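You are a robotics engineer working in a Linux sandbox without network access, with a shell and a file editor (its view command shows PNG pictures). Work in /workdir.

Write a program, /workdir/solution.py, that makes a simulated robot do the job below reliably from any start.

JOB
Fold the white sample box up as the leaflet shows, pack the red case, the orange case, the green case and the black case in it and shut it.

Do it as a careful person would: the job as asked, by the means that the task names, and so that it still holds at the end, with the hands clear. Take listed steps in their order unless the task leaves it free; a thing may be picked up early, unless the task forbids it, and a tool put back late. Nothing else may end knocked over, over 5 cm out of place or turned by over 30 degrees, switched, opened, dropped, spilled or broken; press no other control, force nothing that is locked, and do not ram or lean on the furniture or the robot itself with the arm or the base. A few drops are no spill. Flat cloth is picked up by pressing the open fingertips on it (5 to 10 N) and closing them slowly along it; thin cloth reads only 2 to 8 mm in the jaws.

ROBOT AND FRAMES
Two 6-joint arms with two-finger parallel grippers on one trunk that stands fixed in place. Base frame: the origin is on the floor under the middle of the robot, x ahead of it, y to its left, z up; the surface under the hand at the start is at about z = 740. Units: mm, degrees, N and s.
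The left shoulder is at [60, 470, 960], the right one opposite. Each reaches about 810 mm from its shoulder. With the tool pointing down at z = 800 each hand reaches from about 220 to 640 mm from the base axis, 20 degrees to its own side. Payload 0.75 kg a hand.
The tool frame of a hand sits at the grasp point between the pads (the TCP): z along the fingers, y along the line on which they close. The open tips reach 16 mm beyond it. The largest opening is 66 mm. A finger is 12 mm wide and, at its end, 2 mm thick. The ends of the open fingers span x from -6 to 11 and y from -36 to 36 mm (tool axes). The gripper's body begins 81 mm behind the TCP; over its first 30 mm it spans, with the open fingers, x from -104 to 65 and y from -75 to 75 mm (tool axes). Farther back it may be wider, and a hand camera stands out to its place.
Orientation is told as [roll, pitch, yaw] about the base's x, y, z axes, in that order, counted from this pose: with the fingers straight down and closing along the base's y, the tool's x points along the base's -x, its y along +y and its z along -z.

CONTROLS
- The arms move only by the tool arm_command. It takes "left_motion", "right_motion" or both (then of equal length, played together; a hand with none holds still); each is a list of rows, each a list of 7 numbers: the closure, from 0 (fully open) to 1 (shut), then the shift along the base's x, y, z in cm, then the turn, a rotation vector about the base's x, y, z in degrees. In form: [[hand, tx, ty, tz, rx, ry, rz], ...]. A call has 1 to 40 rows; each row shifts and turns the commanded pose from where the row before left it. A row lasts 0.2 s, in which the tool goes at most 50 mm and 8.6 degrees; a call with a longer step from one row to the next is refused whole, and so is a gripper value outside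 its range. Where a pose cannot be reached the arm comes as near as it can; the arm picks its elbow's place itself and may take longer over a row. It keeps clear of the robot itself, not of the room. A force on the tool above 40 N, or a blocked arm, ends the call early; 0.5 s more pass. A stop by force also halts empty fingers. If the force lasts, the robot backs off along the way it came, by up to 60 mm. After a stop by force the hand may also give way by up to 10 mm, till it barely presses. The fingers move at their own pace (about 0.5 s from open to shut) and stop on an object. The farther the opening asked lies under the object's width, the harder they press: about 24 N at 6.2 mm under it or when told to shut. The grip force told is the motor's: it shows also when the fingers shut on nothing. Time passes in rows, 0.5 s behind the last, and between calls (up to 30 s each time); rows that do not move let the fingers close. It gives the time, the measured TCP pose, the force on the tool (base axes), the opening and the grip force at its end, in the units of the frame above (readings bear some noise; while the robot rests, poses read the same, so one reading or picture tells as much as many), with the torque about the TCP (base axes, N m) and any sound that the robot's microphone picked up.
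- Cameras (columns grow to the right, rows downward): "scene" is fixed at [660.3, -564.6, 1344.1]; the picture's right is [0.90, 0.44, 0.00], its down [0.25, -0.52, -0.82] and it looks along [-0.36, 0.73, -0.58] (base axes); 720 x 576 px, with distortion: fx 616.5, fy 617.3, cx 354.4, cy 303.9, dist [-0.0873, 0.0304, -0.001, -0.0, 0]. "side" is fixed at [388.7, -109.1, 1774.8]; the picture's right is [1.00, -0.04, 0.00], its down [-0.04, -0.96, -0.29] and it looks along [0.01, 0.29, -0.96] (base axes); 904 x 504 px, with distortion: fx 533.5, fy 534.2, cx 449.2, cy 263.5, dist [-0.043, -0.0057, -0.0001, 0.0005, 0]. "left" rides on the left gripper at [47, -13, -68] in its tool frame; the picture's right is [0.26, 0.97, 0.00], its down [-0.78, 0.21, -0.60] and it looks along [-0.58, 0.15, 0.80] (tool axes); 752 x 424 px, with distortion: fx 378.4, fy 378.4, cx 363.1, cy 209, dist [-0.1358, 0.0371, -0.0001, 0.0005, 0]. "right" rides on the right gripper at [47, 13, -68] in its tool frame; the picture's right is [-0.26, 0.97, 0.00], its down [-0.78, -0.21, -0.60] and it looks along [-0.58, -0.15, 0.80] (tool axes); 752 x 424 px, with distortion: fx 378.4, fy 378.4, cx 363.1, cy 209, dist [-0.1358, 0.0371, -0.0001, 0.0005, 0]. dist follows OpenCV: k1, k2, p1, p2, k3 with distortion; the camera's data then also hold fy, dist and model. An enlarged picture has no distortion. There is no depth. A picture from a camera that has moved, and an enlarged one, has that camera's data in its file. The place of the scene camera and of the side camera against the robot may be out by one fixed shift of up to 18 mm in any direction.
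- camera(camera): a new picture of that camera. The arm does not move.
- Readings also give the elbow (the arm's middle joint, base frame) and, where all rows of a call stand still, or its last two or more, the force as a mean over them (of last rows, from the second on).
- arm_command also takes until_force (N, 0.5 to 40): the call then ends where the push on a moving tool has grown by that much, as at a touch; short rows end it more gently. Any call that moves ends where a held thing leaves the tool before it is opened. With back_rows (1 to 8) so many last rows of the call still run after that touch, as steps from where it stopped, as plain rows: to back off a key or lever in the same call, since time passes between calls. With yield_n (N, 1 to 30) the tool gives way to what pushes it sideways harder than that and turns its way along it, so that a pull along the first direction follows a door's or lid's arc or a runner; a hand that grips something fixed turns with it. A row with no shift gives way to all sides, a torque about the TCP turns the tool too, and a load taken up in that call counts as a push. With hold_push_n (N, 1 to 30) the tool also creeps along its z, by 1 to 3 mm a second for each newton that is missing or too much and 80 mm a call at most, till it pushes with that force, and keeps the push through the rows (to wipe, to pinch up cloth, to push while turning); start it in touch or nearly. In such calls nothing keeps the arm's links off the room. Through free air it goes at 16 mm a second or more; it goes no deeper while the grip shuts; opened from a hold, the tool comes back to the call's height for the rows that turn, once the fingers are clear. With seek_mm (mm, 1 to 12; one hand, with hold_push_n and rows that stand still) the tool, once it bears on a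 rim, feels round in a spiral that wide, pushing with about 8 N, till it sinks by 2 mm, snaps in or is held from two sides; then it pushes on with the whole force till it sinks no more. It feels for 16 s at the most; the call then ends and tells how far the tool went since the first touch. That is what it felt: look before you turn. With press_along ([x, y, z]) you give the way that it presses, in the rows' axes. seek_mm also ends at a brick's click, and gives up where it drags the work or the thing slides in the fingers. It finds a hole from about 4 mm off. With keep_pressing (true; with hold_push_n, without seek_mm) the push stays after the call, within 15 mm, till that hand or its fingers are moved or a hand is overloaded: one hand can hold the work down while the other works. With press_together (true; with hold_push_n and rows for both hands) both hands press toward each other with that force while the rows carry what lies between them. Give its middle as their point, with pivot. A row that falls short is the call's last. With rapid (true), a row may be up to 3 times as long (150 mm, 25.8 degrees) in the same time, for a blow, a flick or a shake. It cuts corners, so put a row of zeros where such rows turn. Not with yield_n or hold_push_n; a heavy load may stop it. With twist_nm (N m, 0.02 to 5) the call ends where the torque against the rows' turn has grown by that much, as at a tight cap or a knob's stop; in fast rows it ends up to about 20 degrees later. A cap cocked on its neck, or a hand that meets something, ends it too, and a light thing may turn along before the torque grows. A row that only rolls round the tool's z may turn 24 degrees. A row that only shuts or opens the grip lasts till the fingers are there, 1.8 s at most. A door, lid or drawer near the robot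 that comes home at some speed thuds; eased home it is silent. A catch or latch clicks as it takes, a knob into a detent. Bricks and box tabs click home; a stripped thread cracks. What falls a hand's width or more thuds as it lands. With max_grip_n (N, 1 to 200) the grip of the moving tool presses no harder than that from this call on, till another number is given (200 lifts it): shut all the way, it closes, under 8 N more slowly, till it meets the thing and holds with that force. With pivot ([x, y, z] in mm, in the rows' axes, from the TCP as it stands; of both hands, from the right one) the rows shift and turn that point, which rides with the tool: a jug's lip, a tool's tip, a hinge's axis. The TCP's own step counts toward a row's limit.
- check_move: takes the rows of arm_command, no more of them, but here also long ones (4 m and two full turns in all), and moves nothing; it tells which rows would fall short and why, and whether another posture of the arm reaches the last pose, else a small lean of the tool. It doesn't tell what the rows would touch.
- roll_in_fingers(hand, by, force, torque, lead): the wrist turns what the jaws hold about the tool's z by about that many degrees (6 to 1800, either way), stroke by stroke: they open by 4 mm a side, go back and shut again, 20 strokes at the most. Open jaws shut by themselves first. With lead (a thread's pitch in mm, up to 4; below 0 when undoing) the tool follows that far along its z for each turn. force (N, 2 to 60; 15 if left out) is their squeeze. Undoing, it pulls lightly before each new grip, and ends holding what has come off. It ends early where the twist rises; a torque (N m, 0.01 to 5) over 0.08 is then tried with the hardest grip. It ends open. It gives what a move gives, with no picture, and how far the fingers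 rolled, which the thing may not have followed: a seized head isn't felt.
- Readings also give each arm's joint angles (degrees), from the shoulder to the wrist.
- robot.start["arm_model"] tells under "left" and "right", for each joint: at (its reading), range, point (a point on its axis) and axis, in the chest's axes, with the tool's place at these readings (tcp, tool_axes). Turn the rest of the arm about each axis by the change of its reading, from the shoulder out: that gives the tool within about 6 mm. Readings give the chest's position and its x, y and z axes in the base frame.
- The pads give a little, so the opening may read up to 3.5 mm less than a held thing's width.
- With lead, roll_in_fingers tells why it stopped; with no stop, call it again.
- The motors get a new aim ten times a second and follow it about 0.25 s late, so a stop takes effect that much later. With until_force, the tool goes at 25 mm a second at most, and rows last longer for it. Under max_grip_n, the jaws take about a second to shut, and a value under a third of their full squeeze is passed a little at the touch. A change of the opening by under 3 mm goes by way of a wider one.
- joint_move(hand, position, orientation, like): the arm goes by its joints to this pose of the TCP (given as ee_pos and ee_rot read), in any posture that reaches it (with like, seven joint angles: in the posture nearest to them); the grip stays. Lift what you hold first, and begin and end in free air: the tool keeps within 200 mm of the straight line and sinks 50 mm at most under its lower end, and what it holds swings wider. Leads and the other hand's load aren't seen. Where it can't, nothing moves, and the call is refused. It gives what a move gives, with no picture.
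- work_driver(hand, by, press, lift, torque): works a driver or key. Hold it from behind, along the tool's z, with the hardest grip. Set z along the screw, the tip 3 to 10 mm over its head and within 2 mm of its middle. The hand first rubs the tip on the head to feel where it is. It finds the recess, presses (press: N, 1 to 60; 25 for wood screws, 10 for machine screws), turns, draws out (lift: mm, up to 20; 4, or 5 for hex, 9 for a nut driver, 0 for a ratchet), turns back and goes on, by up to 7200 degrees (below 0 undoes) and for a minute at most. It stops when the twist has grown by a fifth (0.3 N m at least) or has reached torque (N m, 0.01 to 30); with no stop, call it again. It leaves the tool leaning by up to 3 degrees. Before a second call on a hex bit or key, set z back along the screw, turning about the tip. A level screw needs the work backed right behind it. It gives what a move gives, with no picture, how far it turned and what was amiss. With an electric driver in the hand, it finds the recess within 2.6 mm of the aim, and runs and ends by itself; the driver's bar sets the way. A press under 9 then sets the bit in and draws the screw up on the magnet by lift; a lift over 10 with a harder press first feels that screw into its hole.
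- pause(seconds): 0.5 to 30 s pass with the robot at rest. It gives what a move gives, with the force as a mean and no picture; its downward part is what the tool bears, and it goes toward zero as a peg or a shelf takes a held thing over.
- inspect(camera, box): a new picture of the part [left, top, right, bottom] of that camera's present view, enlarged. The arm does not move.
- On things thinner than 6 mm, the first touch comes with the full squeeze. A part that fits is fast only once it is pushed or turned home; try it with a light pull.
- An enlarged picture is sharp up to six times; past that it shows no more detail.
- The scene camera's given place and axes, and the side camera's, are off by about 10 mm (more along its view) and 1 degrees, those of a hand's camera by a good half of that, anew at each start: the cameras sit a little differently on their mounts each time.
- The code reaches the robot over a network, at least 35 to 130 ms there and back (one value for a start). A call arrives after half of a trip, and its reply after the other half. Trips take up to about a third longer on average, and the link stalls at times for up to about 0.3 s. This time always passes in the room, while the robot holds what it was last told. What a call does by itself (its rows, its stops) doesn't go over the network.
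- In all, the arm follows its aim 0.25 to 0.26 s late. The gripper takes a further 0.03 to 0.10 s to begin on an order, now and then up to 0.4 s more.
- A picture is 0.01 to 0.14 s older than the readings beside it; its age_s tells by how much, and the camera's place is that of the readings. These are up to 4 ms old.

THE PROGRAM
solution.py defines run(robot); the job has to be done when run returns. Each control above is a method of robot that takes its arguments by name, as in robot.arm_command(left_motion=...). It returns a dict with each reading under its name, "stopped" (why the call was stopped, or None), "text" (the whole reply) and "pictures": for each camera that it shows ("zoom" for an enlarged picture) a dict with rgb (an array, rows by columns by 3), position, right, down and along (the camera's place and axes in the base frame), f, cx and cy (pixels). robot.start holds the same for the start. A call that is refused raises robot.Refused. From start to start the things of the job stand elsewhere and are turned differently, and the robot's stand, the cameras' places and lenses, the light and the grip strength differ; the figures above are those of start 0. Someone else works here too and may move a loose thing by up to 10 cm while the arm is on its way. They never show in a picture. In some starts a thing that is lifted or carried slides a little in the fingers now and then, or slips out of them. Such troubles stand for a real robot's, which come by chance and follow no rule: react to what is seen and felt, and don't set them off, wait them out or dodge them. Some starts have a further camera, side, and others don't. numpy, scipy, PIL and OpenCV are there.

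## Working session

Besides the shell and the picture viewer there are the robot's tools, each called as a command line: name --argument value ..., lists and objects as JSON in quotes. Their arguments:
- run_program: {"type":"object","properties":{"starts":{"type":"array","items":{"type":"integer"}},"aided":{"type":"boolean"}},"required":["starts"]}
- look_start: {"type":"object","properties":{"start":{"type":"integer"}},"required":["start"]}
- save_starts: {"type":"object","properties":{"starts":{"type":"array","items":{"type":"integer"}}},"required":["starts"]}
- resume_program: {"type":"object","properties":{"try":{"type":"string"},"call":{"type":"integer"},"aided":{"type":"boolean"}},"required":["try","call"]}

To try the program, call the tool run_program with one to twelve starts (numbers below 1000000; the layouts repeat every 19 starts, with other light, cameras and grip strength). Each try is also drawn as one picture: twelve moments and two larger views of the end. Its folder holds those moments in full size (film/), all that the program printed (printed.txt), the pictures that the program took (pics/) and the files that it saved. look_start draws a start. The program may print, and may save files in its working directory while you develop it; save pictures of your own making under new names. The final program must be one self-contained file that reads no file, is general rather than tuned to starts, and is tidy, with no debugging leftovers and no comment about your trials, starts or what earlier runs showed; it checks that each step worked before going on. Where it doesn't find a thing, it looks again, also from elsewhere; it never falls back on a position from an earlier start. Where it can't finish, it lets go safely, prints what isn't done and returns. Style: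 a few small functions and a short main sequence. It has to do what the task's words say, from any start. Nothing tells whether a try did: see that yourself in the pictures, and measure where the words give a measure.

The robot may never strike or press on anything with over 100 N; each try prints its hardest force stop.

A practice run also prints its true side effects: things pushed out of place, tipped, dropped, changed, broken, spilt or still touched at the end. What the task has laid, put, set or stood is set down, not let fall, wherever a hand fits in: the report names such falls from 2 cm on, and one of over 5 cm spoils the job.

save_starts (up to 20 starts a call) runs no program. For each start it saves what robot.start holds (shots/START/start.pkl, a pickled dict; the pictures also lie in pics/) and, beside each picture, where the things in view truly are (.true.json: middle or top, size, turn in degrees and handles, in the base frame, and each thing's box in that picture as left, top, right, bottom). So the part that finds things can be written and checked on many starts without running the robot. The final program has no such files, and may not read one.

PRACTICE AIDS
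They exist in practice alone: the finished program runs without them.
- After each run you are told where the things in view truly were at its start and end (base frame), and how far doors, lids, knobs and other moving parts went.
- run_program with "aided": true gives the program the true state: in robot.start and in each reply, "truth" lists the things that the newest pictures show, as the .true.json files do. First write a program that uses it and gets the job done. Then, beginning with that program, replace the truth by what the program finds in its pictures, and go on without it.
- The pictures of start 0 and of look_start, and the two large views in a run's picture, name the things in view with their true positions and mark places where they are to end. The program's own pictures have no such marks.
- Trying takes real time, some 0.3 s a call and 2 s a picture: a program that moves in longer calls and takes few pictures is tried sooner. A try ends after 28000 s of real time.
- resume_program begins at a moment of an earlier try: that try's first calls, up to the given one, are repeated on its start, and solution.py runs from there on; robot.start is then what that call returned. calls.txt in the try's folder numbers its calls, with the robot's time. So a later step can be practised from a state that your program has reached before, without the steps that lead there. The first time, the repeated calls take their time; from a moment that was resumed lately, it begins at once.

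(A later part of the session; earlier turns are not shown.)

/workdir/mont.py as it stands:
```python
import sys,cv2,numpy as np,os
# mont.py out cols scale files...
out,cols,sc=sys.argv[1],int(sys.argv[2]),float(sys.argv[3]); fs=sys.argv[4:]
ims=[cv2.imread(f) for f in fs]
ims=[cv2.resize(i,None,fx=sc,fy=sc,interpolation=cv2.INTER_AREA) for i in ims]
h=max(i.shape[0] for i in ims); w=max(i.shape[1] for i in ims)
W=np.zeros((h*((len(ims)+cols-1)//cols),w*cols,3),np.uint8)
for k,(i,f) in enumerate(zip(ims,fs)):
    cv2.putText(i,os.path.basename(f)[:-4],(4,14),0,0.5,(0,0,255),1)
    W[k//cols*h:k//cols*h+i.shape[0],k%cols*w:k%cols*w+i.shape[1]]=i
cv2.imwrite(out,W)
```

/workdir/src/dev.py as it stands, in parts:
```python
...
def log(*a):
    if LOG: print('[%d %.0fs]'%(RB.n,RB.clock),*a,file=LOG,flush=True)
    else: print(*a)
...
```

```bash
cd /workdir && cat > fl.sh <<'EOF'
# usage: fl.sh run/dir from-pattern to-pattern
awk -v a="$2" -v b="$3" '$0~a{c++} c>='${4:-1}'{print} c>='${4:-1}' && b!="" && $0~b{exit}' runs/$1/log.txt | grep -v "look\|land\|part\|held \|pl[0-9]" | sed 's/be[+-]=[-0-9]* //g; s/T([^)]*)//; s/^\[[0-9]* [0-9]*s\] snap [a-z0-9]*/@/; s/  */ /g; s/(the readings.*//' | tr '\n' '~' | sed 's/~@/ |/g' | tr '~' '\n' | cut -c1-230
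EOF
for s in 40 52; do echo "== $s"; sh fl.sh 070_start$s station "LOCKED|ERR" 2; done
```

```text
== 40
[269 580s] station [360. 180.] 45.0
[269 580s] bring [ -4.7 -29.9 0. 0. 0. -25.7]
[290 610s] calibrated 5 [ -0. 0.3 -0.2 -1.6 -1. -0. -0. 0. 0.3 0. -0.3 -0.1 6.6 -13.5 0. 0.4 0.2]
[291 616s] pin 4.0 -1 15 [-0. 28.9]
[294 621s] pin tip [ 14.1 -18.6 5. ] err [-1.9 1.8 0.9] f [-0. 1. 19.] w 8.5 0.0
[294 621s] raise 2.4 -1 35 [-0. 28.9]
[324 659s] pz tip [ 17.7 -23.1 85.6] err [-2.7 0.9 -0. ] f [-1. 0. -8.] w 10.3 0.0 | s+=86 s-=84 fe+=85 fe-=84 F=46 rim=32
[326 659s] pin 4.0 -1 15 [45.2 78.5]
[329 665s] pin tip [17. 8.9 4.2] err [1. 1.3 0.1] f [ 2. 1. 20.] w 9.1 0.1
[329 665s] roll 2.5 -1 30 [45.2 78.5]
[334 674s] pr2 tip [-35.1 -73.4 58.7] err [ 2.9 -5.6 1.1] f [-10. -17. 5.] w 34.8 0.0 | s+=87 s-=84 fe+=89 fe-=88 F=84 rim=39 in=2
[337 676s] pr3 tip [-34.2 -59.1 49.7] err [ 3.8 -3.2 2.2] f [-12. -16. 7.] w 37.9 0.5 | s+=87 s-=84 fe+=90 fe-=94 F=90 rim=55 in=7
[340 677s] pr4 tip [-36.9 -56.8 37.5] err [ 1.1 -5.5 0.3] f [ 0. -3. 8.] w 43.4 2.0 | s+=88 s-=87 fe+=90 fe-=97 F=91 rim=77 in=10
[343 679s] pr5 tip [-41.3 -54. 24.8] err [-3.3 -2. -4. ] f [-10. -15. 11.] w 38.3 1.1 | s+=90 s-=90 fe+=90 fe-=92 F=90 rim=98 in=20
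[348 683s] pr6 tip [-46. -55.1 8.1] err [ -8. 0.4 -15.4] f [ 4. 10. 4.] w 27.9 0.9 | s+=90 s-=90 fe+=90 fe-=90 F=90 rim=97 in=53
[351 685s] pr7 tip [-47.2 -60.2 8.6] err [ -9.2 0.4 -12.4] f [-12. -19. 5.] w 22.9 16.9 | s+=90 s-=90 fe+=90 fe-=90 F=88 rim=96 in=62
[354 687s] pr8 tip [-40.8 -67.8 13.2] err [-2.8 -1.8 -7.3] f [-13. -26. 3.] w 8.8 24.7 | s+=90 s-=90 fe+=90 fe-=90 F=90 rim=71 in=109 bk=1
[357 689s] pr9 tip [-40.3 -67.7 13.3] err [-2.3 -1.7 -7.2] f [ -7. -16. 3.] w 8.9 10.1 | s+=90 s-=90 fe+=90 fe-=90 F=90 rim=71 in=109 bk=1
[360 690s] !! heard: click, click
[360 690s] pr10 tip [-40.9 -67.6 8.2] err [-2.9 -1.6 -7.3] f [ 7. 14. 12.] w 9.0 10.4 | s+=90 s-=89 fe+=90 fe-=90 F=90 rim=81 in=100
[375 711s] CHEAT ['inner', 'front'] s+=90 s-=89 fe+=90 fe-=90 F=89 rim=81 in=98
[377 715s] pz tip [-16.6 50.2 152.9] err [ 0.3 -1.2 1.6] f [ 9. -9. 0.] w 65.4 0.0 | s+=90 s-=89 fe+=90 fe-=90 F=89 rim=81 in=98
[379 715s] LOCKED
== 52
[257 583s] station [380. 160.] 25.000000000000004
[257 583s] bring [ 21.3 -55.2 0. 0. 0. 54.7]
[278 621s] calibrated 5 [-0.1 0.2 -0.1 0.5 0.5 -0.3 -0. -0. 0.2 0.1 -0.2 2.2 -0.6 -4.2 -0.2 -0.2 -0.1]
[279 626s] pin 4.0 -1 15 [-0. 15.]
[282 631s] pin tip [ 15.6 -20.4 5.4] err [-0.4 -0.1 1.3] f [ 9. -5. 17.] w 8.6 0.0
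[282 631s] raise 2.5 -1 30 [-0. 15.]
[311 672s] pz tip [-24.3 -44.9 164.6] err [ 1.8 0.5 -0.5] f [-13. 15. -3.] w 66.2 0.0 | s+=81 s-=87 fe+=84 fe-=86 F=49 rim=30
[313 672s] pin 4.0 -1 15 [49.2 78.5]
[316 680s] pin tip [16.6 7.6 4.8] err [ 0.6 -0. 0.7] f [ 6. -2. 20.] w 8.8 0.0
[316 680s] roll 1.3914479803541226 -1 30 [49.2 78.5]
[321 688s] pr2 tip [-35.6 -70.2 57.5] err [ 2.4 -2.3 -0.1] f [ -8. -13. 6.] w 34.8 0.1 | s+=80 s-=87 fe+=94 fe-=90 F=90 rim=35 in=2
[324 691s] pr3 tip [-34.5 -56.9 48. ] err [ 3.5 -1. 0.4] f [ -7. -12. 7.] w 37.7 0.1 | s+=82 s-=88 fe+=99 fe-=90 F=91 rim=59 in=8
[327 692s] pr4 tip [-42.2 -53.7 32.1] err [-4.2 -2.4 -5. ] f [-4. -8. 8.] w 42.5 0.6 | s+=89 s-=89 fe+=97 fe-=90 F=91 rim=87 in=11
[330 695s] pr5 tip [-44.4 -52.6 21.8] err [-6.4 -0.5 -7. ] f [ -6. -10. 8.] w 37.4 1.7 | s+=90 s-=90 fe+=91 fe-=90 F=89 rim=98 in=27
[333 698s] pr6 tip [-44.5 -55.1 16.4] err [-6.5 0.4 -7.1] f [ -6. -11. 8.] w 28.6 1.4 | s+=90 s-=90 fe+=90 fe-=90 F=89 rim=98 in=48
[336 700s] pr7 tip [-44.8 -57.1 14.8] err [-6.8 3.5 -6.2] f [ -8. -14. 6.] w 21.0 11.6 | s+=90 s-=90 fe+=90 fe-=90 F=88 rim=97 in=60
[339 702s] pr8 tip [-44.6 -57.4 15.3] err [-6.6 8.6 -5.2] f [-11. -22. 3.] w 20.2 30.3 | s+=90 s-=90 fe+=90 fe-=90 F=88 rim=95 in=64
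[342 704s] pr9 tip [-44.2 -57.8 15.3] err [-6.2 8.2 -5.2] f [1. 2. 0.] w 19.4 26.9 | s+=89 s-=90 fe+=90 fe-=90 F=89 rim=90 in=71
[345 705s] pr10 tip [-44.2 -58.2 15.2] err [-6.2 7.8 -0.3] f [ 2. 14. 16.] w 18.9 26.6 | s+=89 s-=90 fe+=90 fe-=90 F=88 rim=90 in=72
[356 722s] pz tip [-29.8 -42.9 165. ] err [-0.1 0.4 -0.5] f [-12. 15. -2.] w 65.9 0.2 | s+=83 s-=89 fe+=84 fe-=86 F=52 rim=56 in=41
[358 722s] pin 4.0 -1 15 [ 46.9 153. ]
[361 730s] pin tip [17.3 7.2 4.3] err [ 1.3 -0.5 0.2] f [ 8. -4. 16.] w 7.4 0.0
[361 730s] roll 1.317092617616451 -1 30 [ 46.9 153. ]
[366 738s] pr2 tip [-37. -70.3 46.3] err [ 1. -2.4 -1.3] f [ -8. -12. 7.] w 34.8 0.7 | s+=82 s-=88 fe+=85 fe-=88 F=69 rim=57 in=41
[369 740s] pr3 tip [-37.9 -61.4 42.1] err [ 0.1 -5.5 -5.5] f [ -6. -11. 5.] w 37.6 2.3 | s+=82 s-=88 fe+=89 fe-=88 F=78 rim=56 in=42
[372 742s] pr4 tip [-45.1 -56.7 25.5] err [ -7.1 -5.4 -11.6] f [ -6. -12. 7.] w 42.9 1.2 | s+=90 s-=90 fe+=89 fe-=89 F=77 rim=69 in=54
[376 745s] pr5 tip [-45.2 -57.1 14. ] err [ -7.2 -5.1 -14.7] f [ -8. -10. 6.] w 36.8 0.9 | s+=89 s-=90 fe+=89 fe-=89 F=86 rim=78 in=70
[379 748s] pr6 tip [-47.7 -60.5 5.1] err [ -9.7 -5. -18.3] f [ -6. -15. 6.] w 28.5 0.7 | s+=89 s-=90 fe+=90 fe-=90 F=88 rim=90 in=68
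[382 750s] pr7 tip [-47.3 -61.9 6.6] err [ -9.3 -1.3 -14.4] f [ -6. -14. 6.] w 21.2 13.1 | s+=89 s-=90 fe+=90 fe-=90 F=88 rim=86 in=76
[385 752s] pr8 tip [-43.9 -66.9 7.9] err [ -5.9 -0.9 -12.6] f [ -6. -17. 2.] w 8.6 24.1 | s+=88 s-=88 fe+=90 fe-=90 F=90 rim=71 in=109
[388 754s] pr9 tip [-44. -66.9 7.7] err [ -6. -0.9 -12.8] f [ 3. 8. -0.] w 8.5 24.0 | s+=88 s-=88 fe+=90 fe-=90 F=90 rim=71 in=109
[391 756s] pr10 tip [-44.4 -67.1 6.4] err [-6.4 -1.1 -9.1] f [-0. 2. 15.] w 8.6 24.1 | s+=88 s-=88 fe+=90 fe-=90 F=90 rim=71 in=109
[405 775s] CHEAT ['inner', 'rim'] s+=86 s-=88 fe+=84 fe-=86 F=52 rim=54 in=62
[407 779s] pz tip [-29. 35.2 150.8] err [3.4 0.7 1.5] f [ 11. -13. -1.] w 65.4 0.0 | s+=86 s-=88 fe+=84 fe-=86 F=52 rim=54 in=62
[409 779s] pin 4.0 -1 15 [ 53.4 169.7]
[412 785s] pin tip [19. 6.3 5.1] err [ 3. -1.4 1. ] f [ 8. -3. 16.] w 9.0 0.0
[412 785s] roll 2.0761851655093544 -1 30 [ 53.4 169.7]
[417 793s] pr2 tip [-36.6 -68.3 52.8] err [ 1.4 -0.4 5.2] f [-10. -16. 11.] w 34.9 0.2 | s+=85 s-=88 fe+=87 fe-=88 F=72 rim=53 in=60
[420 795s] pr3 tip [-36.9 -54.3 56.2] err [1.1 1.6 8.6] f [ -9. -13. 13.] w 37.4 0.0 | s+=84 s-=88 fe+=93 fe-=90 F=90 rim=53 in=60
[423 796s] pr4 tip [-36.6 -51.1 56.8] err [ 1.4 0.2 19.7] f [-12. -22. 24.] w 41.6 0.0 | s+=84 s-=87 fe+=95 fe-=98 F=91 rim=53 in=60
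[426 799s] pr5 tip [-36.2 -50.5 53.1] err [ 1.8 1.5 24.3] f [-12. -24. 27.] w 37.1 0.1 | s+=84 s-=87 fe+=96 fe-=100 F=91 rim=52 in=60
[429 802s] pr6 tip [-36. -52.7 48.7] err [ 2. 2.8 25.3] f [ -9. -21. 25.] w 28.5 0.1 | s+=84 s-=87 fe+=95 fe-=94 F=91 rim=52 in=60
[432 804s] pr7 tip [-35.6 -56.4 46.2] err [ 2.4 4.2 25.2] f [-10. -21. 24.] w 18.9 1.3 | s+=84 s-=87 fe+=95 fe-=99 F=91 rim=52 in=60
[435 806s] pr8 tip [-33.8 -59.9 45.5] err [ 4.2 6.1 25. ] f [-13. -25. 19.] w 9.5 27.5 | s+=85 s-=87 fe+=93 fe-=94 F=91 rim=48 in=92
[438 808s] pr9 tip [-33.9 -60.3 45.6] err [ 4.1 5.7 25.1] f [-0. -2. 1.] w 9.0 10.6 | s+=86 s-=87 fe+=93 fe-=91 F=91 rim=54 in=91
[441 810s] pr10 tip [-33.4 -60.2 45.3] err [ 4.6 5.8 29.8] f [ 0. 6. 34.] w 9.3 11.6 | s+=86 s-=88 fe+=93 fe-=91 F=91 rim=59 in=86
[453 827s] CHEAT ['inner', 'rim'] s+=86 s-=88 fe+=84 fe-=86 F=53 rim=55 in=61
[455 831s] pz tip [-31.7 33.7 149.7] err [ 0.3 -0.8 0.7] f [ 11. -13. -1.] w 65.9 0.2 | s+=86 s-=88 fe+=84 fe-=86 F=53 rim=55 in=61
[457 831s] pin 4.0 -1 15 [ 54.5 170.6]
[460 838s] pin tip [18.7 7.4 5.3] err [ 2.7 -0.2 1.1] f [ 1. -2. 17.] w 8.0 0.2
[460 838s] roll 2.4161039330596186 -1 30 [ 54.5 170.6]
[465 846s] pr2 tip [-35.7 -70.1 52.1] err [ 2.3 -2.2 4.5] f [-10. -15. 10.] w 35.0 0.2 | s+=85 s-=87 fe+=87 fe-=87 F=69 rim=53 in=60
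[468 848s] pr3 tip [-35.7 -54.4 56.1] err [2.3 1.5 8.5] f [ -7. -10. 13.] w 36.7 0.1 | s+=84 s-=87 fe+=93 fe-=90 F=89 rim=53 in=60
[471 849s] pr4 tip [-35.5 -50.9 56.4] err [ 2.5 0.4 19.3] f [-11. -20. 24.] w 40.9 0.0 | s+=84 s-=87 fe+=95 fe-=90 F=91 rim=53 in=60
[474 852s] pr5 tip [-34.9 -50.1 53.4] err [ 3.1 1.9 24.6] f [-12. -23. 27.] w 37.2 0.1 | s+=84 s-=87 fe+=96 fe-=99 F=91 rim=53 in=60
[477 854s] pr6 tip [-34.8 -52.6 48.8] err [ 3.2 2.9 25.3] f [ -9. -16. 24.] w 27.8 0.0 | s+=84 s-=87 fe+=95 fe-=92 F=91 rim=53 in=60
[480 857s] pr7 tip [-34.7 -56.6 46.2] err [ 3.3 4. 25.2] f [-10. -18. 22.] w 18.8 1.0 | s+=84 s-=87 fe+=95 fe-=91 F=91 rim=53 in=60
[483 859s] pr8 tip [-33.3 -60. 45.8] err [ 4.7 6. 25.3] f [-14. -27. 20.] w 9.5 28.6 | s+=85 s-=87 fe+=93 fe-=94 F=91 rim=49 in=92
[486 861s] pr9 tip [-33.4 -60.4 45.9] err [ 4.6 5.6 25.4] f [-2. -1. 1.] w 8.9 11.6 | s+=86 s-=87 fe+=92 fe-=91 F=90 rim=55 in=93
[489 863s] pr10 tip [-33. -60.2 45.5] err [ 5. 5.8 30. ] f [-4. -1. 33.] w 9.1 12.9 | s+=86 s-=87 fe+=93 fe-=93 F=91 rim=59 in=86
[501 880s] CHEAT ['inner', 'rim'] s+=84 s-=89 fe+=83 fe-=86 F=53 rim=52 in=62
[503 884s] pz tip [-30.8 32.5 149.7] err [ 1.4 -1.6 0.7] f [ 11. -12. 0.] w 66.1 0.0 | s+=84 s-=89 fe+=83 fe-=86 F=53 rim=52 in=62
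[505 884s] ERR File "solution.py", line 1360, in fold_tray lock_front(world) 









^^^^^^^ File "solution.py", line 1347, in lock_front raise Failed('the front wall does not lock') <run_path>.Failed: the front wall does not lock 
```

```bash
cd /workdir && for s in 42 45 48 49 51 56; do echo "== $s"; sh fl.sh 070_start$s station "LOCKED|ERR" 2 | grep -E "pr(2|4|5|6|7|8|9|10) |roll|!!|FAIL" | sed 's/^\[[0-9]* [0-9]*s\] //; s/s+=[0-9]* s-=[0-9]* //; s/ tip//' | cut -c1-150; done
```

```text
== 42
roll 2.5 -1 30 [47.3 78.6]
pr2 [-36.9 -71.4 57.4] err [ 1.2 -3.5 -0.2] f [ -6. -13. 6.] w 34.5 0.0 | fe+=89 fe-=89 F=88 rim=37 in=2
pr4 [-40.1 -56.6 34.7] err [-2.1 -5.3 -2.5] f [ -3. -10. 9.] w 42.6 1.1 | fe+=97 fe-=96 F=91 rim=83 in=11
pr5 [-44.4 -52.9 22.5] err [-6.4 -0.9 -6.3] f [-5. -9. 9.] w 38.1 1.7 | fe+=92 fe-=92 F=90 rim=98 in=22
pr6 [-45.1 -56.4 17.5] err [-7.1 -0.9 -6. ] f [ -6. -13. 8.] w 26.5 1.9 | fe+=90 fe-=90 F=90 rim=98 in=45
pr7 [-45.9 -57.8 15.9] err [-7.9 2.8 -5.1] f [ -7. -12. 7.] w 20.8 10.3 | fe+=90 fe-=90 F=89 rim=98 in=59
pr8 [-44.1 -59.2 16.4] err [-6.1 6.8 -4.1] f [-11. -16. 4.] w 19.9 28.2 | fe+=90 fe-=90 F=88 rim=96 in=62
pr9 [-43.8 -59.3 16.4] err [-5.8 6.7 -4.1] f [ -9. -16. 4.] w 19.8 28.2 | fe+=90 fe-=90 F=88 rim=96 in=63
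pr10 [-43.5 -59.1 16.3] err [-5.5 6.9 0.8] f [ 0. 7. 16.] w 19.6 27.6 | fe+=90 fe-=90 F=88 rim=95 in=64
roll 2.5 -1 30 [ 51.4 145.6]
pr2 [-35.9 -71.2 47.8] err [ 2.1 -3.3 0.2] f [ -6. -13. 6.] w 35.3 0.3 | fe+=87 fe-=87 F=67 rim=58 in=37
pr4 [-43.2 -55.8 28.9] err [-5.2 -4.5 -8.2] f [ -5. -10. 7.] w 41.5 2.5 | fe+=89 fe-=89 F=80 rim=73 in=47
pr5 [-45.6 -53.7 20.4] err [-7.5 -1.7 -8.3] f [-6. -9. 7.] w 37.1 0.7 | fe+=89 fe-=89 F=83 rim=72 in=60
pr6 [-46.7 -57.4 14. ] err [-8.7 -1.9 -9.5] f [ -6. -12. 5.] w 28.8 1.0 | fe+=89 fe-=89 F=87 rim=84 in=68
pr7 [-47.1 -58.5 12.7] err [-9. 2.1 -8.3] f [ -8. -13. 6.] w 20.2 7.2 | fe+=90 fe-=90 F=88 rim=90 in=71
pr8 [-42.8 -64.9 15. ] err [-4.8 1.1 -5.5] f [ -7. -10. 5.] w 8.4 26.7 | fe+=90 fe-=90 F=90 rim=71 in=110
pr9 [-42.3 -65. 15. ] err [-4.3 1. -5.5] f [-6. -7. 4.] w 9.0 7.7 | fe+=90 fe-=90 F=90 rim=71 in=109
!! heard: click, click
pr10 [-42. -64.6 13.3] err [-4. 1.4 -2.2] f [ 0. 2. 15.] w 9.0 11.1 | fe+=90 fe-=90 F=90 rim=81 in=100
== 45
roll 2.5 -1 30 [45.9 80.6]
pr2 [-37.6 -71.7 56. ] err [ 0.4 -3.8 -1.6] f [ -9. -14. 6.] w 34.5 0.0 | fe+=89 fe-=89 F=88 rim=39 in=2
pr4 [-37.3 -59.3 37.3] err [ 0.7 -8. 0.1] f [ 2. -5. 9.] w 43.0 0.1 | fe+=98 fe-=97 F=91 rim=76 in=11
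pr5 [-44.6 -52.4 22.8] err [-6.6 -0.4 -6. ] f [-6. -8. 11.] w 37.1 5.8 | fe+=93 fe-=93 F=91 rim=98 in=20
pr6 [-47.5 -57.3 12.5] err [ -9.5 -1.7 -10.9] f [ -9. -12. 7.] w 28.4 1.0 | fe+=90 fe-=90 F=88 rim=97 in=52
pr7 [-47.1 -59.9 12. ] err [-9.1 0.8 -9. ] f [ -8. -13. 8.] w 21.7 16.7 | fe+=90 fe-=90 F=88 rim=97 in=60
pr8 [-43.4 -61.8 15. ] err [-5.4 4.2 -5.5] f [-10. -14. 6.] w 21.3 27.7 | fe+=90 fe-=90 F=88 rim=96 in=62 bk=1
pr9 [-43. -62.1 15.2] err [-5. 3.9 -5.3] f [-11. -19. 6.] w 21.0 27.6 | fe+=90 fe-=90 F=88 rim=96 in=63 bk=1
pr10 [-43.6 -63.1 12.4] err [-5.6 2.9 -3.1] f [-0. 3. 16.] w 21.0 27.3 | fe+=90 fe-=90 F=89 rim=95 in=64
roll 2.5 -1 30 [ 44.5 147.2]
pr2 [-37.3 -73.1 48. ] err [ 0.8 -5.2 0.4] f [ 8. 5. -8.] w 34.7 0.7 | fe+=87 fe-=87 F=68 rim=57 in=35
pr4 [-38.6 -56.7 30. ] err [-0.6 -5.4 -7.1] f [3. 0. 4.] w 40.8 1.1 | fe+=89 fe-=88 F=82 rim=69 in=41
pr5 [-44.3 -55.1 16.6] err [ -6.3 -3.1 -12.2] f [ -7. -10. 7.] w 37.0 0.9 | fe+=89 fe-=89 F=86 rim=79 in=55
pr6 [-46.7 -57.5 9.1] err [ -8.7 -1.9 -14.3] f [ -7. -11. 4.] w 27.3 3.0 | fe+=90 fe-=90 F=88 rim=92 in=61
pr7 [-47.7 -58.8 8.7] err [ -9.7 1.8 -12.3] f [-11. -18. 6.] w 21.8 16.5 | fe+=90 fe-=90 F=88 rim=93 in=67
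pr8 [-42.5 -67.6 10.6] err [-4.5 -1.6 -9.9] f [-12. -22. 2.] w 8.3 27.9 | fe+=90 fe-=90 F=90 rim=71 in=109
pr9 [-42.1 -67.8 10.6] err [-4.1 -1.8 -9.9] f [ -7. -14. 2.] w 9.0 9.4 | fe+=90 fe-=90 F=90 rim=71 in=109
pr10 [-41.7 -67.5 9.5] err [-3.7 -1.5 -6. ] f [ 2. 2. 13.] w 9.0 10.9 | fe+=90 fe-=90 F=90 rim=78 in=102
== 48
roll 2.5 -1 30 [50.6 80.2]
pr2 [-38.2 -71.5 53.5] err [-0.2 -3.6 -4.1] f [ -8. -16. 6.] w 34.8 0.0 | fe+=91 fe-=90 F=91 rim=37 in=2
pr4 [-43. -54. 29.] err [-5. -2.7 -8.1] f [-5. -9. 9.] w 43.0 1.1 | fe+=91 fe-=90 F=91 rim=95 in=9
pr5 [-44.2 -53.1 20.3] err [-6.2 -1.1 -8.5] f [ -8. -18. 10.] w 37.0 1.7 | fe+=90 fe-=90 F=91 rim=98 in=25
pr6 [-47.8 -55.5 9.6] err [ -9.7 -0. -13.8] f [ -8. -18. 7.] w 28.9 1.3 | fe+=90 fe-=90 F=90 rim=98 in=51
pr7 [-47.7 -58. 10.1] err [ -9.7 2.7 -10.9] f [ -8. -21. 7.] w 22.1 18.7 | fe+=90 fe-=90 F=88 rim=96 in=62
pr8 [-46.7 -59.8 11.2] err [-8.7 6.2 -9.3] f [-10. -19. 7.] w 18.4 30.4 | fe+=90 fe-=90 F=90 rim=78 in=88
pr9 [-45.9 -64.2 10.9] err [-7.9 1.8 -9.6] f [1. 4. 4.] w 8.6 17.0 | fe+=90 fe-=90 F=90 rim=70 in=110
pr10 [-45.6 -64.3 10.2] err [-7.6 1.7 -5.3] f [ -9. -23. 20.] w 8.7 16.9 | fe+=90 fe-=90 F=90 rim=78 in=102
== 49
roll 2.5 -1 30 [47.7 77.2]
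pr2 [-35.5 -72.7 57. ] err [ 2.5 -4.9 -0.6] f [ -7. -13. 7.] w 34.8 0.1 | fe+=89 fe-=90 F=86 rim=36 in=3
pr4 [-37.2 -56.8 37.1] err [ 0.8 -5.5 -0.1] f [-3. -8. 10.] w 42.6 1.4 | fe+=99 fe-=104 F=91 rim=73 in=14
pr5 [-41.7 -53.4 25.2] err [-3.7 -1.4 -3.6] f [ -6. -12. 10.] w 37.3 0.8 | fe+=94 fe-=94 F=91 rim=99 in=18
pr6 [-41.8 -55.1 19.9] err [-3.8 0.4 -3.6] f [ -7. -13. 10.] w 29.8 1.9 | fe+=92 fe-=92 F=91 rim=99 in=42
pr7 [-42.7 -55.9 17.6] err [-4.7 4.8 -3.4] f [ -7. -13. 6.] w 21.0 10.6 | fe+=90 fe-=90 F=90 rim=98 in=56
pr8 [-42.6 -56.4 18.1] err [-4.6 9.6 -2.4] f [-12. -17. 3.] w 20.1 20.5 | fe+=90 fe-=90 F=89 rim=98 in=59
pr9 [-42.6 -56.6 18.1] err [-4.6 9.4 -2.4] f [2. 4. 1.] w 19.9 19.9 | fe+=90 fe-=90 F=89 rim=98 in=60
pr10 [-42.3 -57. 18.1] err [-4.3 9. 2.5] f [-0. 5. 16.] w 19.8 19.9 | fe+=90 fe-=90 F=89 rim=97 in=60
roll 2.5 -1 30 [ 50.3 143.1]
pr2 [-35.1 -72.3 48. ] err [ 2.9 -4.5 0.3] f [ -8. -13. 8.] w 34.9 0.7 | fe+=87 fe-=84 F=68 rim=59 in=34
pr4 [-40.7 -55.9 27.6] err [-2.7 -4.6 -9.5] f [-4. -8. 6.] w 41.2 2.5 | fe+=89 fe-=92 F=82 rim=72 in=44
pr5 [-45.2 -55.4 18. ] err [ -7.2 -3.4 -10.8] f [-4. -7. 7.] w 38.0 0.9 | fe+=89 fe-=89 F=85 rim=82 in=50
pr6 [-45.7 -57.7 11.5] err [ -7.7 -2.2 -12. ] f [ -9. -15. 6.] w 29.5 0.6 | fe+=90 fe-=89 F=88 rim=93 in=58
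pr7 [-46. -58.9 11.1] err [-8. 1.7 -9.9] f [-10. -15. 5.] w 21.6 11.5 | fe+=90 fe-=90 F=88 rim=94 in=65
pr8 [-44.6 -60.5 11.8] err [-6.6 5.5 -8.7] f [-13. -22. 1.] w 19.9 19.4 | fe+=90 fe-=90 F=88 rim=88 in=74
pr9 [-44.2 -60.8 11.9] err [-6.2 5.2 -8.6] f [-13. -21. 2.] w 19.5 18.3 | fe+=90 fe-=90 F=88 rim=87 in=75
pr10 [-43.7 -61.1 11.9] err [-5.7 4.9 -3.6] f [ 1. 9. 17.] w 19.8 17.4 | fe+=90 fe-=90 F=88 rim=87 in=76
roll 2.5 -1 30 [ 51.4 148.9]
pr2 [-36.6 -71.3 46.7] err [ 1.4 -3.5 -0.9] f [ -7. -13. 6.] w 35.4 0.4 | fe+=87 fe-=85 F=67 rim=55 in=42
pr4 [-42.9 -55.6 27.9] err [-4.9 -4.3 -9.2] f [-4. -7. 7.] w 43.2 0.8 | fe+=88 fe-=92 F=79 rim=65 in=53
pr5 [-48. -53.7 12.9] err [-10. -1.6 -15.9] f [-10. -13. 8.] w 37.1 0.8 | fe+=89 fe-=89 F=85 rim=74 in=64
pr6 [-48.4 -57. 7. ] err [-10.4 -1.5 -16.5] f [ -8. -16. 6.] w 29.3 0.5 | fe+=89 fe-=89 F=88 rim=87 in=68
pr7 [-49.2 -58. 6.6] err [-11.2 2.6 -14.4] f [ -7. -13. 6.] w 21.1 10.7 | fe+=90 fe-=90 F=88 rim=87 in=75
pr8 [-46.7 -64.1 7.6] err [ -8.7 1.9 -12.9] f [ -7. -11. 2.] w 10.0 13.4 | fe+=90 fe-=90 F=90 rim=71 in=109
pr9 [-46.4 -64.8 7.7] err [ -8.4 1.2 -12.8] f [-4. -6. 2.] w 8.8 7.3 | fe+=90 fe-=90 F=90 rim=71 in=109
pr10 [-45. -65.2 6.3] err [-7. 0.8 -9.2] f [-5. -6. 14.] w 8.8 10.0 | fe+=90 fe-=90 F=90 rim=78 in=103
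== 51
roll 1.6843817301248105 -1 30 [49.8 81.6]
pr2 [-37.2 -71.7 56.5] err [ 0.8 -3.9 -1.1] f [ -9. -14. 6.] w 34.7 0.0 | fe+=90 fe-=89 F=88 rim=38 in=2
pr4 [-39.5 -57.9 33.3] err [-1.5 -6.6 -3.8] f [ -6. -11. 8.] w 43.0 1.6 | fe+=97 fe-=92 F=91 rim=85 in=10
pr5 [-44.3 -54.8 22.4] err [-6.3 -2.8 -6.4] f [-5. -9. 8.] w 37.9 1.8 | fe+=92 fe-=90 F=90 rim=98 in=24
pr6 [-45.3 -56.6 17.9] err [-7.3 -1. -5.6] f [ -7. -15. 9.] w 30.4 1.4 | fe+=90 fe-=90 F=90 rim=98 in=44
pr7 [-45.9 -57.9 16.2] err [-7.9 2.7 -4.8] f [ -8. -16. 8.] w 20.6 13.7 | fe+=90 fe-=90 F=89 rim=98 in=59
pr8 [-45.8 -58.8 16.6] err [-7.8 7.2 -3.9] f [-12. -24. 4.] w 19.5 29.4 | fe+=90 fe-=90 F=88 rim=97 in=61
pr9 [-45.7 -58.9 16.7] err [-7.7 7.1 -3.8] f [-13. -23. 3.] w 19.3 28.7 | fe+=90 fe-=90 F=88 rim=96 in=62
pr10 [-45.4 -58.6 16.6] err [-7.4 7.4 1.1] f [ 1. 9. 18.] w 19.2 28.6 | fe+=90 fe-=90 F=88 rim=95 in=64
roll 1.8850216254493528 -1 30 [ 58. 143.8]
pr2 [-37.6 -69.5 46.8] err [ 0.4 -1.7 -0.8] f [ -9. -13. 6.] w 35.2 0.5 | fe+=86 fe-=87 F=65 rim=60 in=36
pr4 [-45.8 -54.9 28.6] err [-7.8 -3.6 -8.6] f [-10. -15. 9.] w 43.1 0.8 | fe+=88 fe-=88 F=73 rim=70 in=50
pr5 [-47.9 -58.2 10.6] err [ -9.9 -6.2 -18.2] f [ -8. -13. 5.] w 37.3 1.5 | fe+=89 fe-=89 F=86 rim=70 in=77
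pr6 [-48.2 -63.2 3.8] err [-10.2 -7.7 -19.7] f [ -8. -18. 6.] w 29.3 0.6 | fe+=89 fe-=90 F=88 rim=82 in=78
pr7 [-47.9 -65.3 3.7] err [ -9.9 -4.7 -17.3] f [ -8. -18. 5.] w 20.4 7.8 | fe+=90 fe-=89 F=88 rim=82 in=83
pr8 [-43.6 -69.7 6.4] err [ -5.6 -3.7 -14.1] f [ -5. -11. 3.] w 8.5 33.0 | fe+=90 fe-=90 F=90 rim=71 in=109 bk=1
pr9 [-43.4 -69.7 6.4] err [ -5.4 -3.7 -14.1] f [ -8. -20. 3.] w 9.1 10.8 | fe+=90 fe-=90 F=90 rim=71 in=109 bk=1
pr10 [-44.2 -68.8 4.3] err [ -6.2 -2.8 -11.2] f [ 4. 5. 14.] w 9.2 12.9 | fe+=90 fe-=90 F=90 rim=71 in=109
== 56
roll -0.8453023396338164 -1 30 [51.7 80.2]
pr2 [-36. -72. 57.3] err [ 2.1 -4.1 -0.3] f [ -7. -11. 7.] w 35.0 0.1 | fe+=89 fe-=89 F=88 rim=35 in=1
pr4 [-42.1 -57.6 32.4] err [-4. -6.3 -4.7] f [ -6. -10. 10.] w 42.8 1.3 | fe+=94 fe-=95 F=91 rim=92 in=10
pr5 [-46.6 -55.4 20.5] err [-8.6 -3.4 -8.3] f [ -7. -15. 10.] w 38.0 1.3 | fe+=91 fe-=91 F=89 rim=98 in=29
pr6 [-46.4 -59.4 15.8] err [-8.4 -3.9 -7.7] f [ -6. -13. 8.] w 29.6 1.5 | fe+=90 fe-=90 F=90 rim=98 in=53
pr7 [-46.9 -58.2 16.8] err [-8.9 2.4 -4.2] f [ -7. -13. 6.] w 21.0 2.9 | fe+=90 fe-=90 F=89 rim=98 in=60
pr8 [-45.3 -58.7 17.4] err [-7.3 7.3 -3.1] f [-12. -22. 3.] w 19.2 30.9 | fe+=90 fe-=90 F=88 rim=95 in=63
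pr9 [-45. -58.8 17.4] err [-7. 7.3 -3.1] f [-12. -21. 2.] w 19.1 31.5 | fe+=90 fe-=90 F=88 rim=95 in=64
pr10 [-44.8 -58.5 17.1] err [-6.8 7.5 1.6] f [-4. 0. 17.] w 18.9 31.1 | fe+=90 fe-=90 F=88 rim=94 in=66
roll -1.1294714034495374 -1 30 [ 44.5 151.4]
pr2 [-36.2 -71.7 46.8] err [ 1.8 -3.8 -0.8] f [ -8. -12. 8.] w 34.6 0.7 | fe+=88 fe-=86 F=69 rim=58 in=38
pr4 [-47.9 -56.5 23.5] err [ -9.9 -5.2 -13.6] f [ -7. -11. 6.] w 43.0 4.0 | fe+=89 fe-=89 F=77 rim=68 in=55
pr5 [-46.4 -57.4 12.7] err [ -8.4 -5.4 -16.1] f [-4. -6. 7.] w 36.8 0.5 | fe+=89 fe-=89 F=85 rim=77 in=62
pr6 [-49.5 -60.5 5.4] err [-11.5 -5. -18.1] f [ -7. -16. 6.] w 28.7 1.2 | fe+=90 fe-=90 F=88 rim=92 in=62
pr7 [-49.1 -63.5 6.1] err [-11.1 -2.9 -14.8] f [ -9. -17. 5.] w 22.5 15.6 | fe+=90 fe-=90 F=88 rim=90 in=70
pr8 [-44.7 -69.3 7.5] err [ -6.7 -3.3 -13. ] f [ -9. -22. 2.] w 8.7 15.2 | fe+=90 fe-=90 F=90 rim=71 in=109 bk=1
pr9 [-44.5 -69.3 7.7] err [ -6.5 -3.3 -12.8] f [ -9. -20. 3.] w 8.7 15.3 | fe+=90 fe-=90 F=90 rim=71 in=109 bk=1
pr10 [-43.8 -68.2 5. ] err [ -5.8 -2.2 -10.5] f [ 4. 10. 16.] w 8.7 15.8 | fe+=90 fe-=90 F=90 rim=72 in=109
roll -0.07986014823512377 -1 30 [ 52.5 170.5]
pr2 [-37. -67.5 52.2] err [1. 0.4 4.7] f [-10. -15. 12.] w 34.8 0.0 | fe+=89 fe-=87 F=74 rim=54 in=61
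pr4 [-36. -51.6 55.2] err [ 2. -0.3 18.1] f [-14. -26. 26.] w 42.4 0.1 | fe+=93 fe-=93 F=91 rim=54 in=61
pr5 [-35.2 -51.8 51.6] err [ 2.8 0.2 22.8] f [-13. -24. 27.] w 36.9 0.1 | fe+=96 fe-=95 F=91 rim=54 in=61
pr6 [-35.6 -53.8 47.5] err [ 2.4 1.7 24. ] f [-11. -21. 25.] w 29.6 0.0 | fe+=94 fe-=94 F=91 rim=54 in=61
pr7 [-35.5 -58.1 44.8] err [ 2.5 2.5 23.8] f [ -8. -21. 22.] w 19.2 0.6 | fe+=90 fe-=93 F=91 rim=54 in=61
pr8 [-34.5 -61.8 44.5] err [ 3.5 4.2 24. ] f [-14. -28. 20.] w 8.8 29.6 | fe+=94 fe-=93 F=91 rim=59 in=85
pr9 [-34.4 -62.2 44.9] err [ 3.6 3.8 24.4] f [-1. -1. -0.] w 8.8 8.7 | fe+=90 fe-=93 F=90 rim=62 in=84
pr10 [-34.2 -61.4 44. ] err [ 3.8 4.6 28.5] f [-2. -2. 33.] w 9.0 9.3 | fe+=92 fe-=93 F=91 rim=65 in=81
roll -0.10931542531847604 -1 30 [ 53. 170.9]
pr2 [-35.6 -67.1 52.7] err [2.4 0.8 5.1] f [-3. -8. 10.] w 35.3 0.1 | fe+=88 fe-=88 F=75 rim=54 in=61
pr4 [-34.9 -52.2 55.4] err [ 3.1 -0.9 18.2] f [ -5. -12. 20.] w 41.7 0.1 | fe+=91 fe-=93 F=91 rim=54 in=61
pr5 [-34.3 -52.7 51.9] err [ 3.7 -0.7 23.1] f [-10. -22. 25.] w 36.8 0.1 | fe+=93 fe-=93 F=91 rim=54 in=61
pr6 [-34.1 -53.7 47.1] err [ 3.9 1.8 23.7] f [-11. -19. 27.] w 29.4 0.7 | fe+=93 fe-=94 F=91 rim=54 in=61
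pr7 [-34.2 -57.9 44.7] err [ 3.8 2.7 23.7] f [-11. -24. 26.] w 19.8 1.4 | fe+=93 fe-=93 F=91 rim=54 in=61
!! stopped in row 3 (right hand): the force on the tool passed its limit at 40 N 
FAIL the right arm was stopped in row 3 (right hand): the force on the tool passed its limit at 40 N 
```

```bash
cd /workdir && sh fl.sh 070_start51 "fold wing" "END" 1 | sed 's/^\[\([0-9]*\) [0-9]*s\] /\1 /; s/s+=[0-9]* s-=[0-9]* //; s/fe+=.*in=[0-9]* //' | cut -c1-170; grep -A6 "fold wing-" runs/070_start48/log.txt | head -40 | cut -c1-170
```

```text
512 fold wing+ 0 1
521 fold wing+ -0 1
530 fold wing+ 0 1
539 fold wing+ 17 1
549 fold wing+ 56 1
560 fold wing+ 83 1
564 sweep [ -1.1 -37.7 1.5] 15.0 0.1 d -39
569 fold wing- 0 -1
578 fold wing- 2 -1
581 !! stopped in row 3 (left hand): the force on the tool passed its limit at 46 N 
581 FAIL the left arm was stopped in row 3 (left hand): the force on the tool passed its limit at 46 N 
586 fold wing- 1 -1
595 fold wing- -0 -1
598 !! stopped in row 3 (left hand): the force on the tool passed its limit at 49 N 
598 FAIL the left arm was stopped in row 3 (left hand): the force on the tool passed its limit at 49 N 
603 fold wing- -3 -1
612 fold wing- 5 -1
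621 fold wing- 36 -1
631 fold flap 0 1
640 fold flap 1 1
643 !! stopped in row 3 (left hand): the force on the tool passed its limit at 47 N 
643 FAIL the left arm was stopped in row 3 (left hand): the force on the tool passed its limit at 47 N 
648 fold flap 4 1
657 fold flap 4 1
666 fold flap 15 1
675 fold flap 57 1
685 fold flap 85 1
689 sweep [ -1.6 -34.1 2. ] 14.5 0.0 d -40
694 anchor 0.17006257747508347 -1 35 [ 89.7 264.1]
698 anchor tip [-47.3 -66. 29.2] err [-2.3 -0.3 -1.6] f [ 1. -4. 10.] w 8.1 33.3 | w-=85
703 l0 tip [ 83.4 180.2 13.3] err [ 0.9 0.2 -0.7] f [-10. -2. 8.] w 1.7 32.7 | s-=88 w+=90 flap=96
706 !! heard: click, click
706 lift tip [ 83.6 73. 111.4] err [1.1 1.3 0.4] f [-19. 16. 2.] w 1.7 33.6 | s-=89 lid=13 w+=89 flap=96
714 stop 2.5 1 45 [ 89.7 264.1]
717 stop tip [ -0. -74.3 20.6] err [-0. -0.3 -1.4] f [-13. -16. 5.] w 66.2 0.1 | w+=87 flap=96
720 there tip [ 1.1 311.6 92.4] err [1.1 1.3 0.8] f [3. 1. 5.] w 35.8 0.1 | flap=96
723 o2 tip [ 1.9 170. 106.6] err [1.9 0.1 0.8] f [ -2. 2. -10.] w 35.8 0.1 | s+=89 lid=2 w+=87 w-=85 flap=96
726 o5 tip [ 1.8 26.6 129.5] err [1.8 1. 0.3] f [-10. 8. 3.] w 35.8 0.0 | s+=89 lid=27 w+=87 w-=85 flap=96
729 h0 tip [ 1.6 -3.5 104.8] err [ 1.6 0.3 -0.2] f [-10. 8. 3.] w 35.8 0.0 | bk=91 lid=50 w+=87 w-=85 flap=96
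732 h1 tip [ 1.6 -15.4 86.9] err [ 1.6 -0.5 0.1] f [-10. 9. 4.] w 35.9 0.3 | bk=91 lid=63 w+=87 w-=86 flap=96
737 h2 tip [ 1.3 -22.3 71. ] err [ 1.3 -1.1 0.5] f [-11. 8. 4.] w 35.9 0.3 | bk=91 lid=73 w+=87 w-=87 flap=96
740 h3 tip [ 6.2 -34.9 70. ] err [ 6.2 -4.6 16.2] f [-12. 14. 20.] w 36.1 1.1 | bk=90 lid=78 w+=87 w-=87 flap=97
743 h4 tip [ 1.6 -36.4 49.1] err [1.6 0.6 0.5] f [-10. 10. 6.] w 35.8 0.1 | s+=89 lid=88 w+=87 w-=87 flap=96
746 h5 tip [ -0.1 -35.5 41.3] err [-0.1 3.5 -4.3] f [ 5. -1. 12.] w 36.1 0.8 | s+=89 lid=92 w+=88 w-=88 flap=96
750 up tip [ 0.1 -37.1 131.7] err [ 0.2 -1.6 0.4] f [-1. 1. -7.] w 36.0 0.0 | s+=90 lid=55 w+=87 w-=85 flap=96
753 end tip [-37.4 269.8 208.2] err [ 0.1 -1.3 -0.3] f [12. -3. 0.] w 66.1 0.0 | rim=81 bk=45 lid=52 w+=87 w-=85 flap=96
755 END
[619 1180s] fold wing- 0 -1
[622 1188s]    !! stopped in row 4 (left hand): the force on the tool passed its limit at 48 N (the readings are from after the stop); the commanded pose is now the measu
[622 1188s] FAIL the left arm was stopped in row 4 (left hand): the force on the tool passed its limit at 48 N (the readings are from after the stop); the commanded pose 
[627 1193s] look left 0.80 E(407 158 y10) fe-~80 rim~88 | T(405 158 741 y9 t0) s-=88 fe-=90 be+=84 be-=87 rim=80 w+=94
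[627 1193s] fold wing- -1 -1
[630 1200s]    !! stopped in row 3 (left hand): the force on the tool passed its limit at 49 N (the readings are from after the stop); the commanded pose is now the measu
[630 1200s] FAIL the left arm was stopped in row 3 (left hand): the force on the tool passed its limit at 49 N (the readings are from after the stop); the commanded pose 
[635 1205s] look left 0.78 E(407 158 y10) fe-~80 rim~88 | T(405 158 741 y9 t0) s-=88 fe-=90 be+=84 be-=87 rim=80 w+=94
[635 1205s] fold wing- 2 -1
[638 1212s]   land [  1.4 -25.6   1.8] in 26.4 [-2.  3. 30.]
[639 1214s]   held inside 27.4 w 62.5 sq 5
[640 1221s]   part 71 [  0.6 -25.    2. ] w 43.9/51.5 sq 0
[644 1228s] look left 0.80 E(406 157 y10) fe-~80 rim~88 | T(404 157 741 y10 t0) s-=88 fe-=90 be+=84 be-=87 rim=80 w+=94
[644 1228s] fold wing- -4 -1
[647 1234s]    !! stopped in row 3 (left hand): the force on the tool passed its limit at 49 N (the readings are from after the stop); the commanded pose is now the measu
[647 1234s] FAIL the left arm was stopped in row 3 (left hand): the force on the tool passed its limit at 49 N (the readings are from after the stop); the commanded pose 
[652 1240s] look left 0.79 E(406 157 y10) fe-~80 rim~88 | T(404 157 741 y10 t0) s-=88 fe-=90 be+=84 be-=87 rim=80 w+=94
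[652 1240s] fold wing- 3 -1
[655 1246s]   land [  1.9 -23.9   1.4] in 26.4 [-2.  4. 27.]
[656 1247s]   held inside 21.9 w 57.0 sq 5
[657 1255s]   part 64 [  1.  -18.4   2.7] w 41.0/49.0 sq 0
[661 1261s] look left 0.79 E(403 156 y11) w-~-4 fe-~80 rim~88 | T(401 157 741 y10 t0) s-=88 fe-=90 be+=84 be-=87 rim=80 w+=94 w-=1
[661 1261s] fold wing- -4 -1
[664 1268s]   land [  0.5 -24.4   3.8] in 26.6 [-2.  4. 36.]
[665 1268s]   held inside 20.6 w 54.8 sq 3
[666 1277s]   part 62 [  1.4 -16.2   0.3] w 39.9/48.3 sq 0
[670 1283s] look left 0.77 E(402 157 y11) fe-~80 rim~87 | T(401 157 741 y11 t0) s-=88 fe-=90 be+=84 be-=87 rim=80 w+=94 w-=1
[670 1283s] fold wing- -1 -1
[673 1289s]    !! stopped in row 3 (left hand): the force on the tool passed its limit at 44 N (the readings are from after the stop); the commanded pose is now the measu
[673 1289s] FAIL the left arm was stopped in row 3 (left hand): the force on the tool passed its limit at 44 N (the readings are from after the stop); the commanded pose 
[678 1294s] look left 0.78 E(403 157 y11) fe-~80 rim~87 | T(401 157 741 y11 t0) s-=88 fe-=90 be+=84 be-=87 rim=80 w+=94 w-=1
[678 1294s] fold wing- -0 -1
[681 1301s]   land [ -0.8 -27.    2.3] in 26.4 [ 6. -5. 31.]
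[682 1302s]   held inside 22.8 w 57.9 sq 5
[683 1309s]   part 65 [  1.  -19.    2.1] w 39.2/49.4 sq 0
[687 1315s] look left 0.76 E(399 158 y11) w-~-5 fe-~80 rim~87 | T(397 158 741 y11 t0) s-=88 fe-=90 be+=84 be-=87 rim=80 w+=94 w-=1
[687 1315s] fold wing- -5 -1
[690 1322s]    !! stopped in row 3 (left hand): the force on the tool passed its limit at 53 N (the readings are from after the stop); the commanded pose is now the measu
[690 1322s] FAIL the left arm was stopped in row 3 (left hand): the force on the tool passed its limit at 53 N (the readings are from after the stop); the commanded pose 
[695 1327s] look left 0.78 E(399 158 y11) fe-~80 rim~87 | T(397 158 741 y11 t0) s-=88 fe-=90 be+=84 be-=87 rim=80 w+=94 w-=1
```

```bash
cd /workdir && ls runs/070_start51/dbg | grep -E "z(lift|o5|h|up|end)|y(h|up)"; python3 mont.py v/m.png 3 0.72 runs/070_start51/dbg/*_z{o5,h1,h2,h3,h5,up}.jpg; ls v | head -50; grep "snap h\|snap up" runs/070_start51/log.txt
```

```text
707_zlift.jpg
727_zo5.jpg
730_zh0.jpg
731_yh0.jpg
733_zh1.jpg
734_yh1.jpg
738_zh2.jpg
739_yh2.jpg
741_zh3.jpg
742_yh3.jpg
744_zh4.jpg
745_yh4.jpg
747_zh5.jpg
748_yh5.jpg
751_zup.jpg
752_yup.jpg
754_zend.jpg
c00.png
c01.png
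c02.png
c03.png
c04.png
c05.png
c06.png
c07.png
c08.png
c09.png
c10.png
c11.png
c12.png
c13.png
c14.png
c15.png
c16.png
c17.png
c18.png
c19.png
c20.png
c21.png
c22.png
c23.png
c24.png
c25.png
c26.png
c27.png
c28.png
c29.png
c30.png
c31.png
c32.png
c33.png
c34.png
c35.png
c36.png
c37.png
c38.png
c39.png
c40.png
c41.png
c42.png
c43.png
f_left.png
f_right.png
gleft0.png
gleft2.png
gright0.png
gright2.png
[731 1410s] snap h0 T(397 162 742 y10 t0) fe+=90 fe-=90 F=89 rim=79 in=100 bk=91 lid=50 w+=87 w-=85 flap=96
[734 1412s] snap h1 T(397 162 741 y10 t0) fe+=90 fe-=90 F=89 rim=79 in=100 bk=91 lid=63 w+=87 w-=86 flap=96
[739 1419s] snap h2 T(398 161 741 y10 t0) fe+=90 fe-=90 F=89 rim=79 in=100 bk=91 lid=73 w+=87 w-=87 flap=96
[742 1421s] snap h3 T(404 150 741 y10 t0) fe+=90 fe-=90 F=89 rim=81 in=98 bk=90 lid=78 w+=87 w-=87 flap=97
[745 1422s] snap h4 T(401 150 741 y9 t0) s+=89 fe+=90 fe-=90 F=89 rim=81 in=98 lid=88 w+=87 w-=87 flap=96
[748 1424s] snap h5 T(400 151 741 y9 t0) s+=89 fe+=90 fe-=90 F=89 rim=81 in=98 lid=92 w+=88 w-=88 flap=96
[752 1436s] snap up T(391 156 741 y8 t0) s+=90 fe+=90 fe-=90 F=89 rim=81 in=98 lid=55 w+=87 w-=85 flap=96
```

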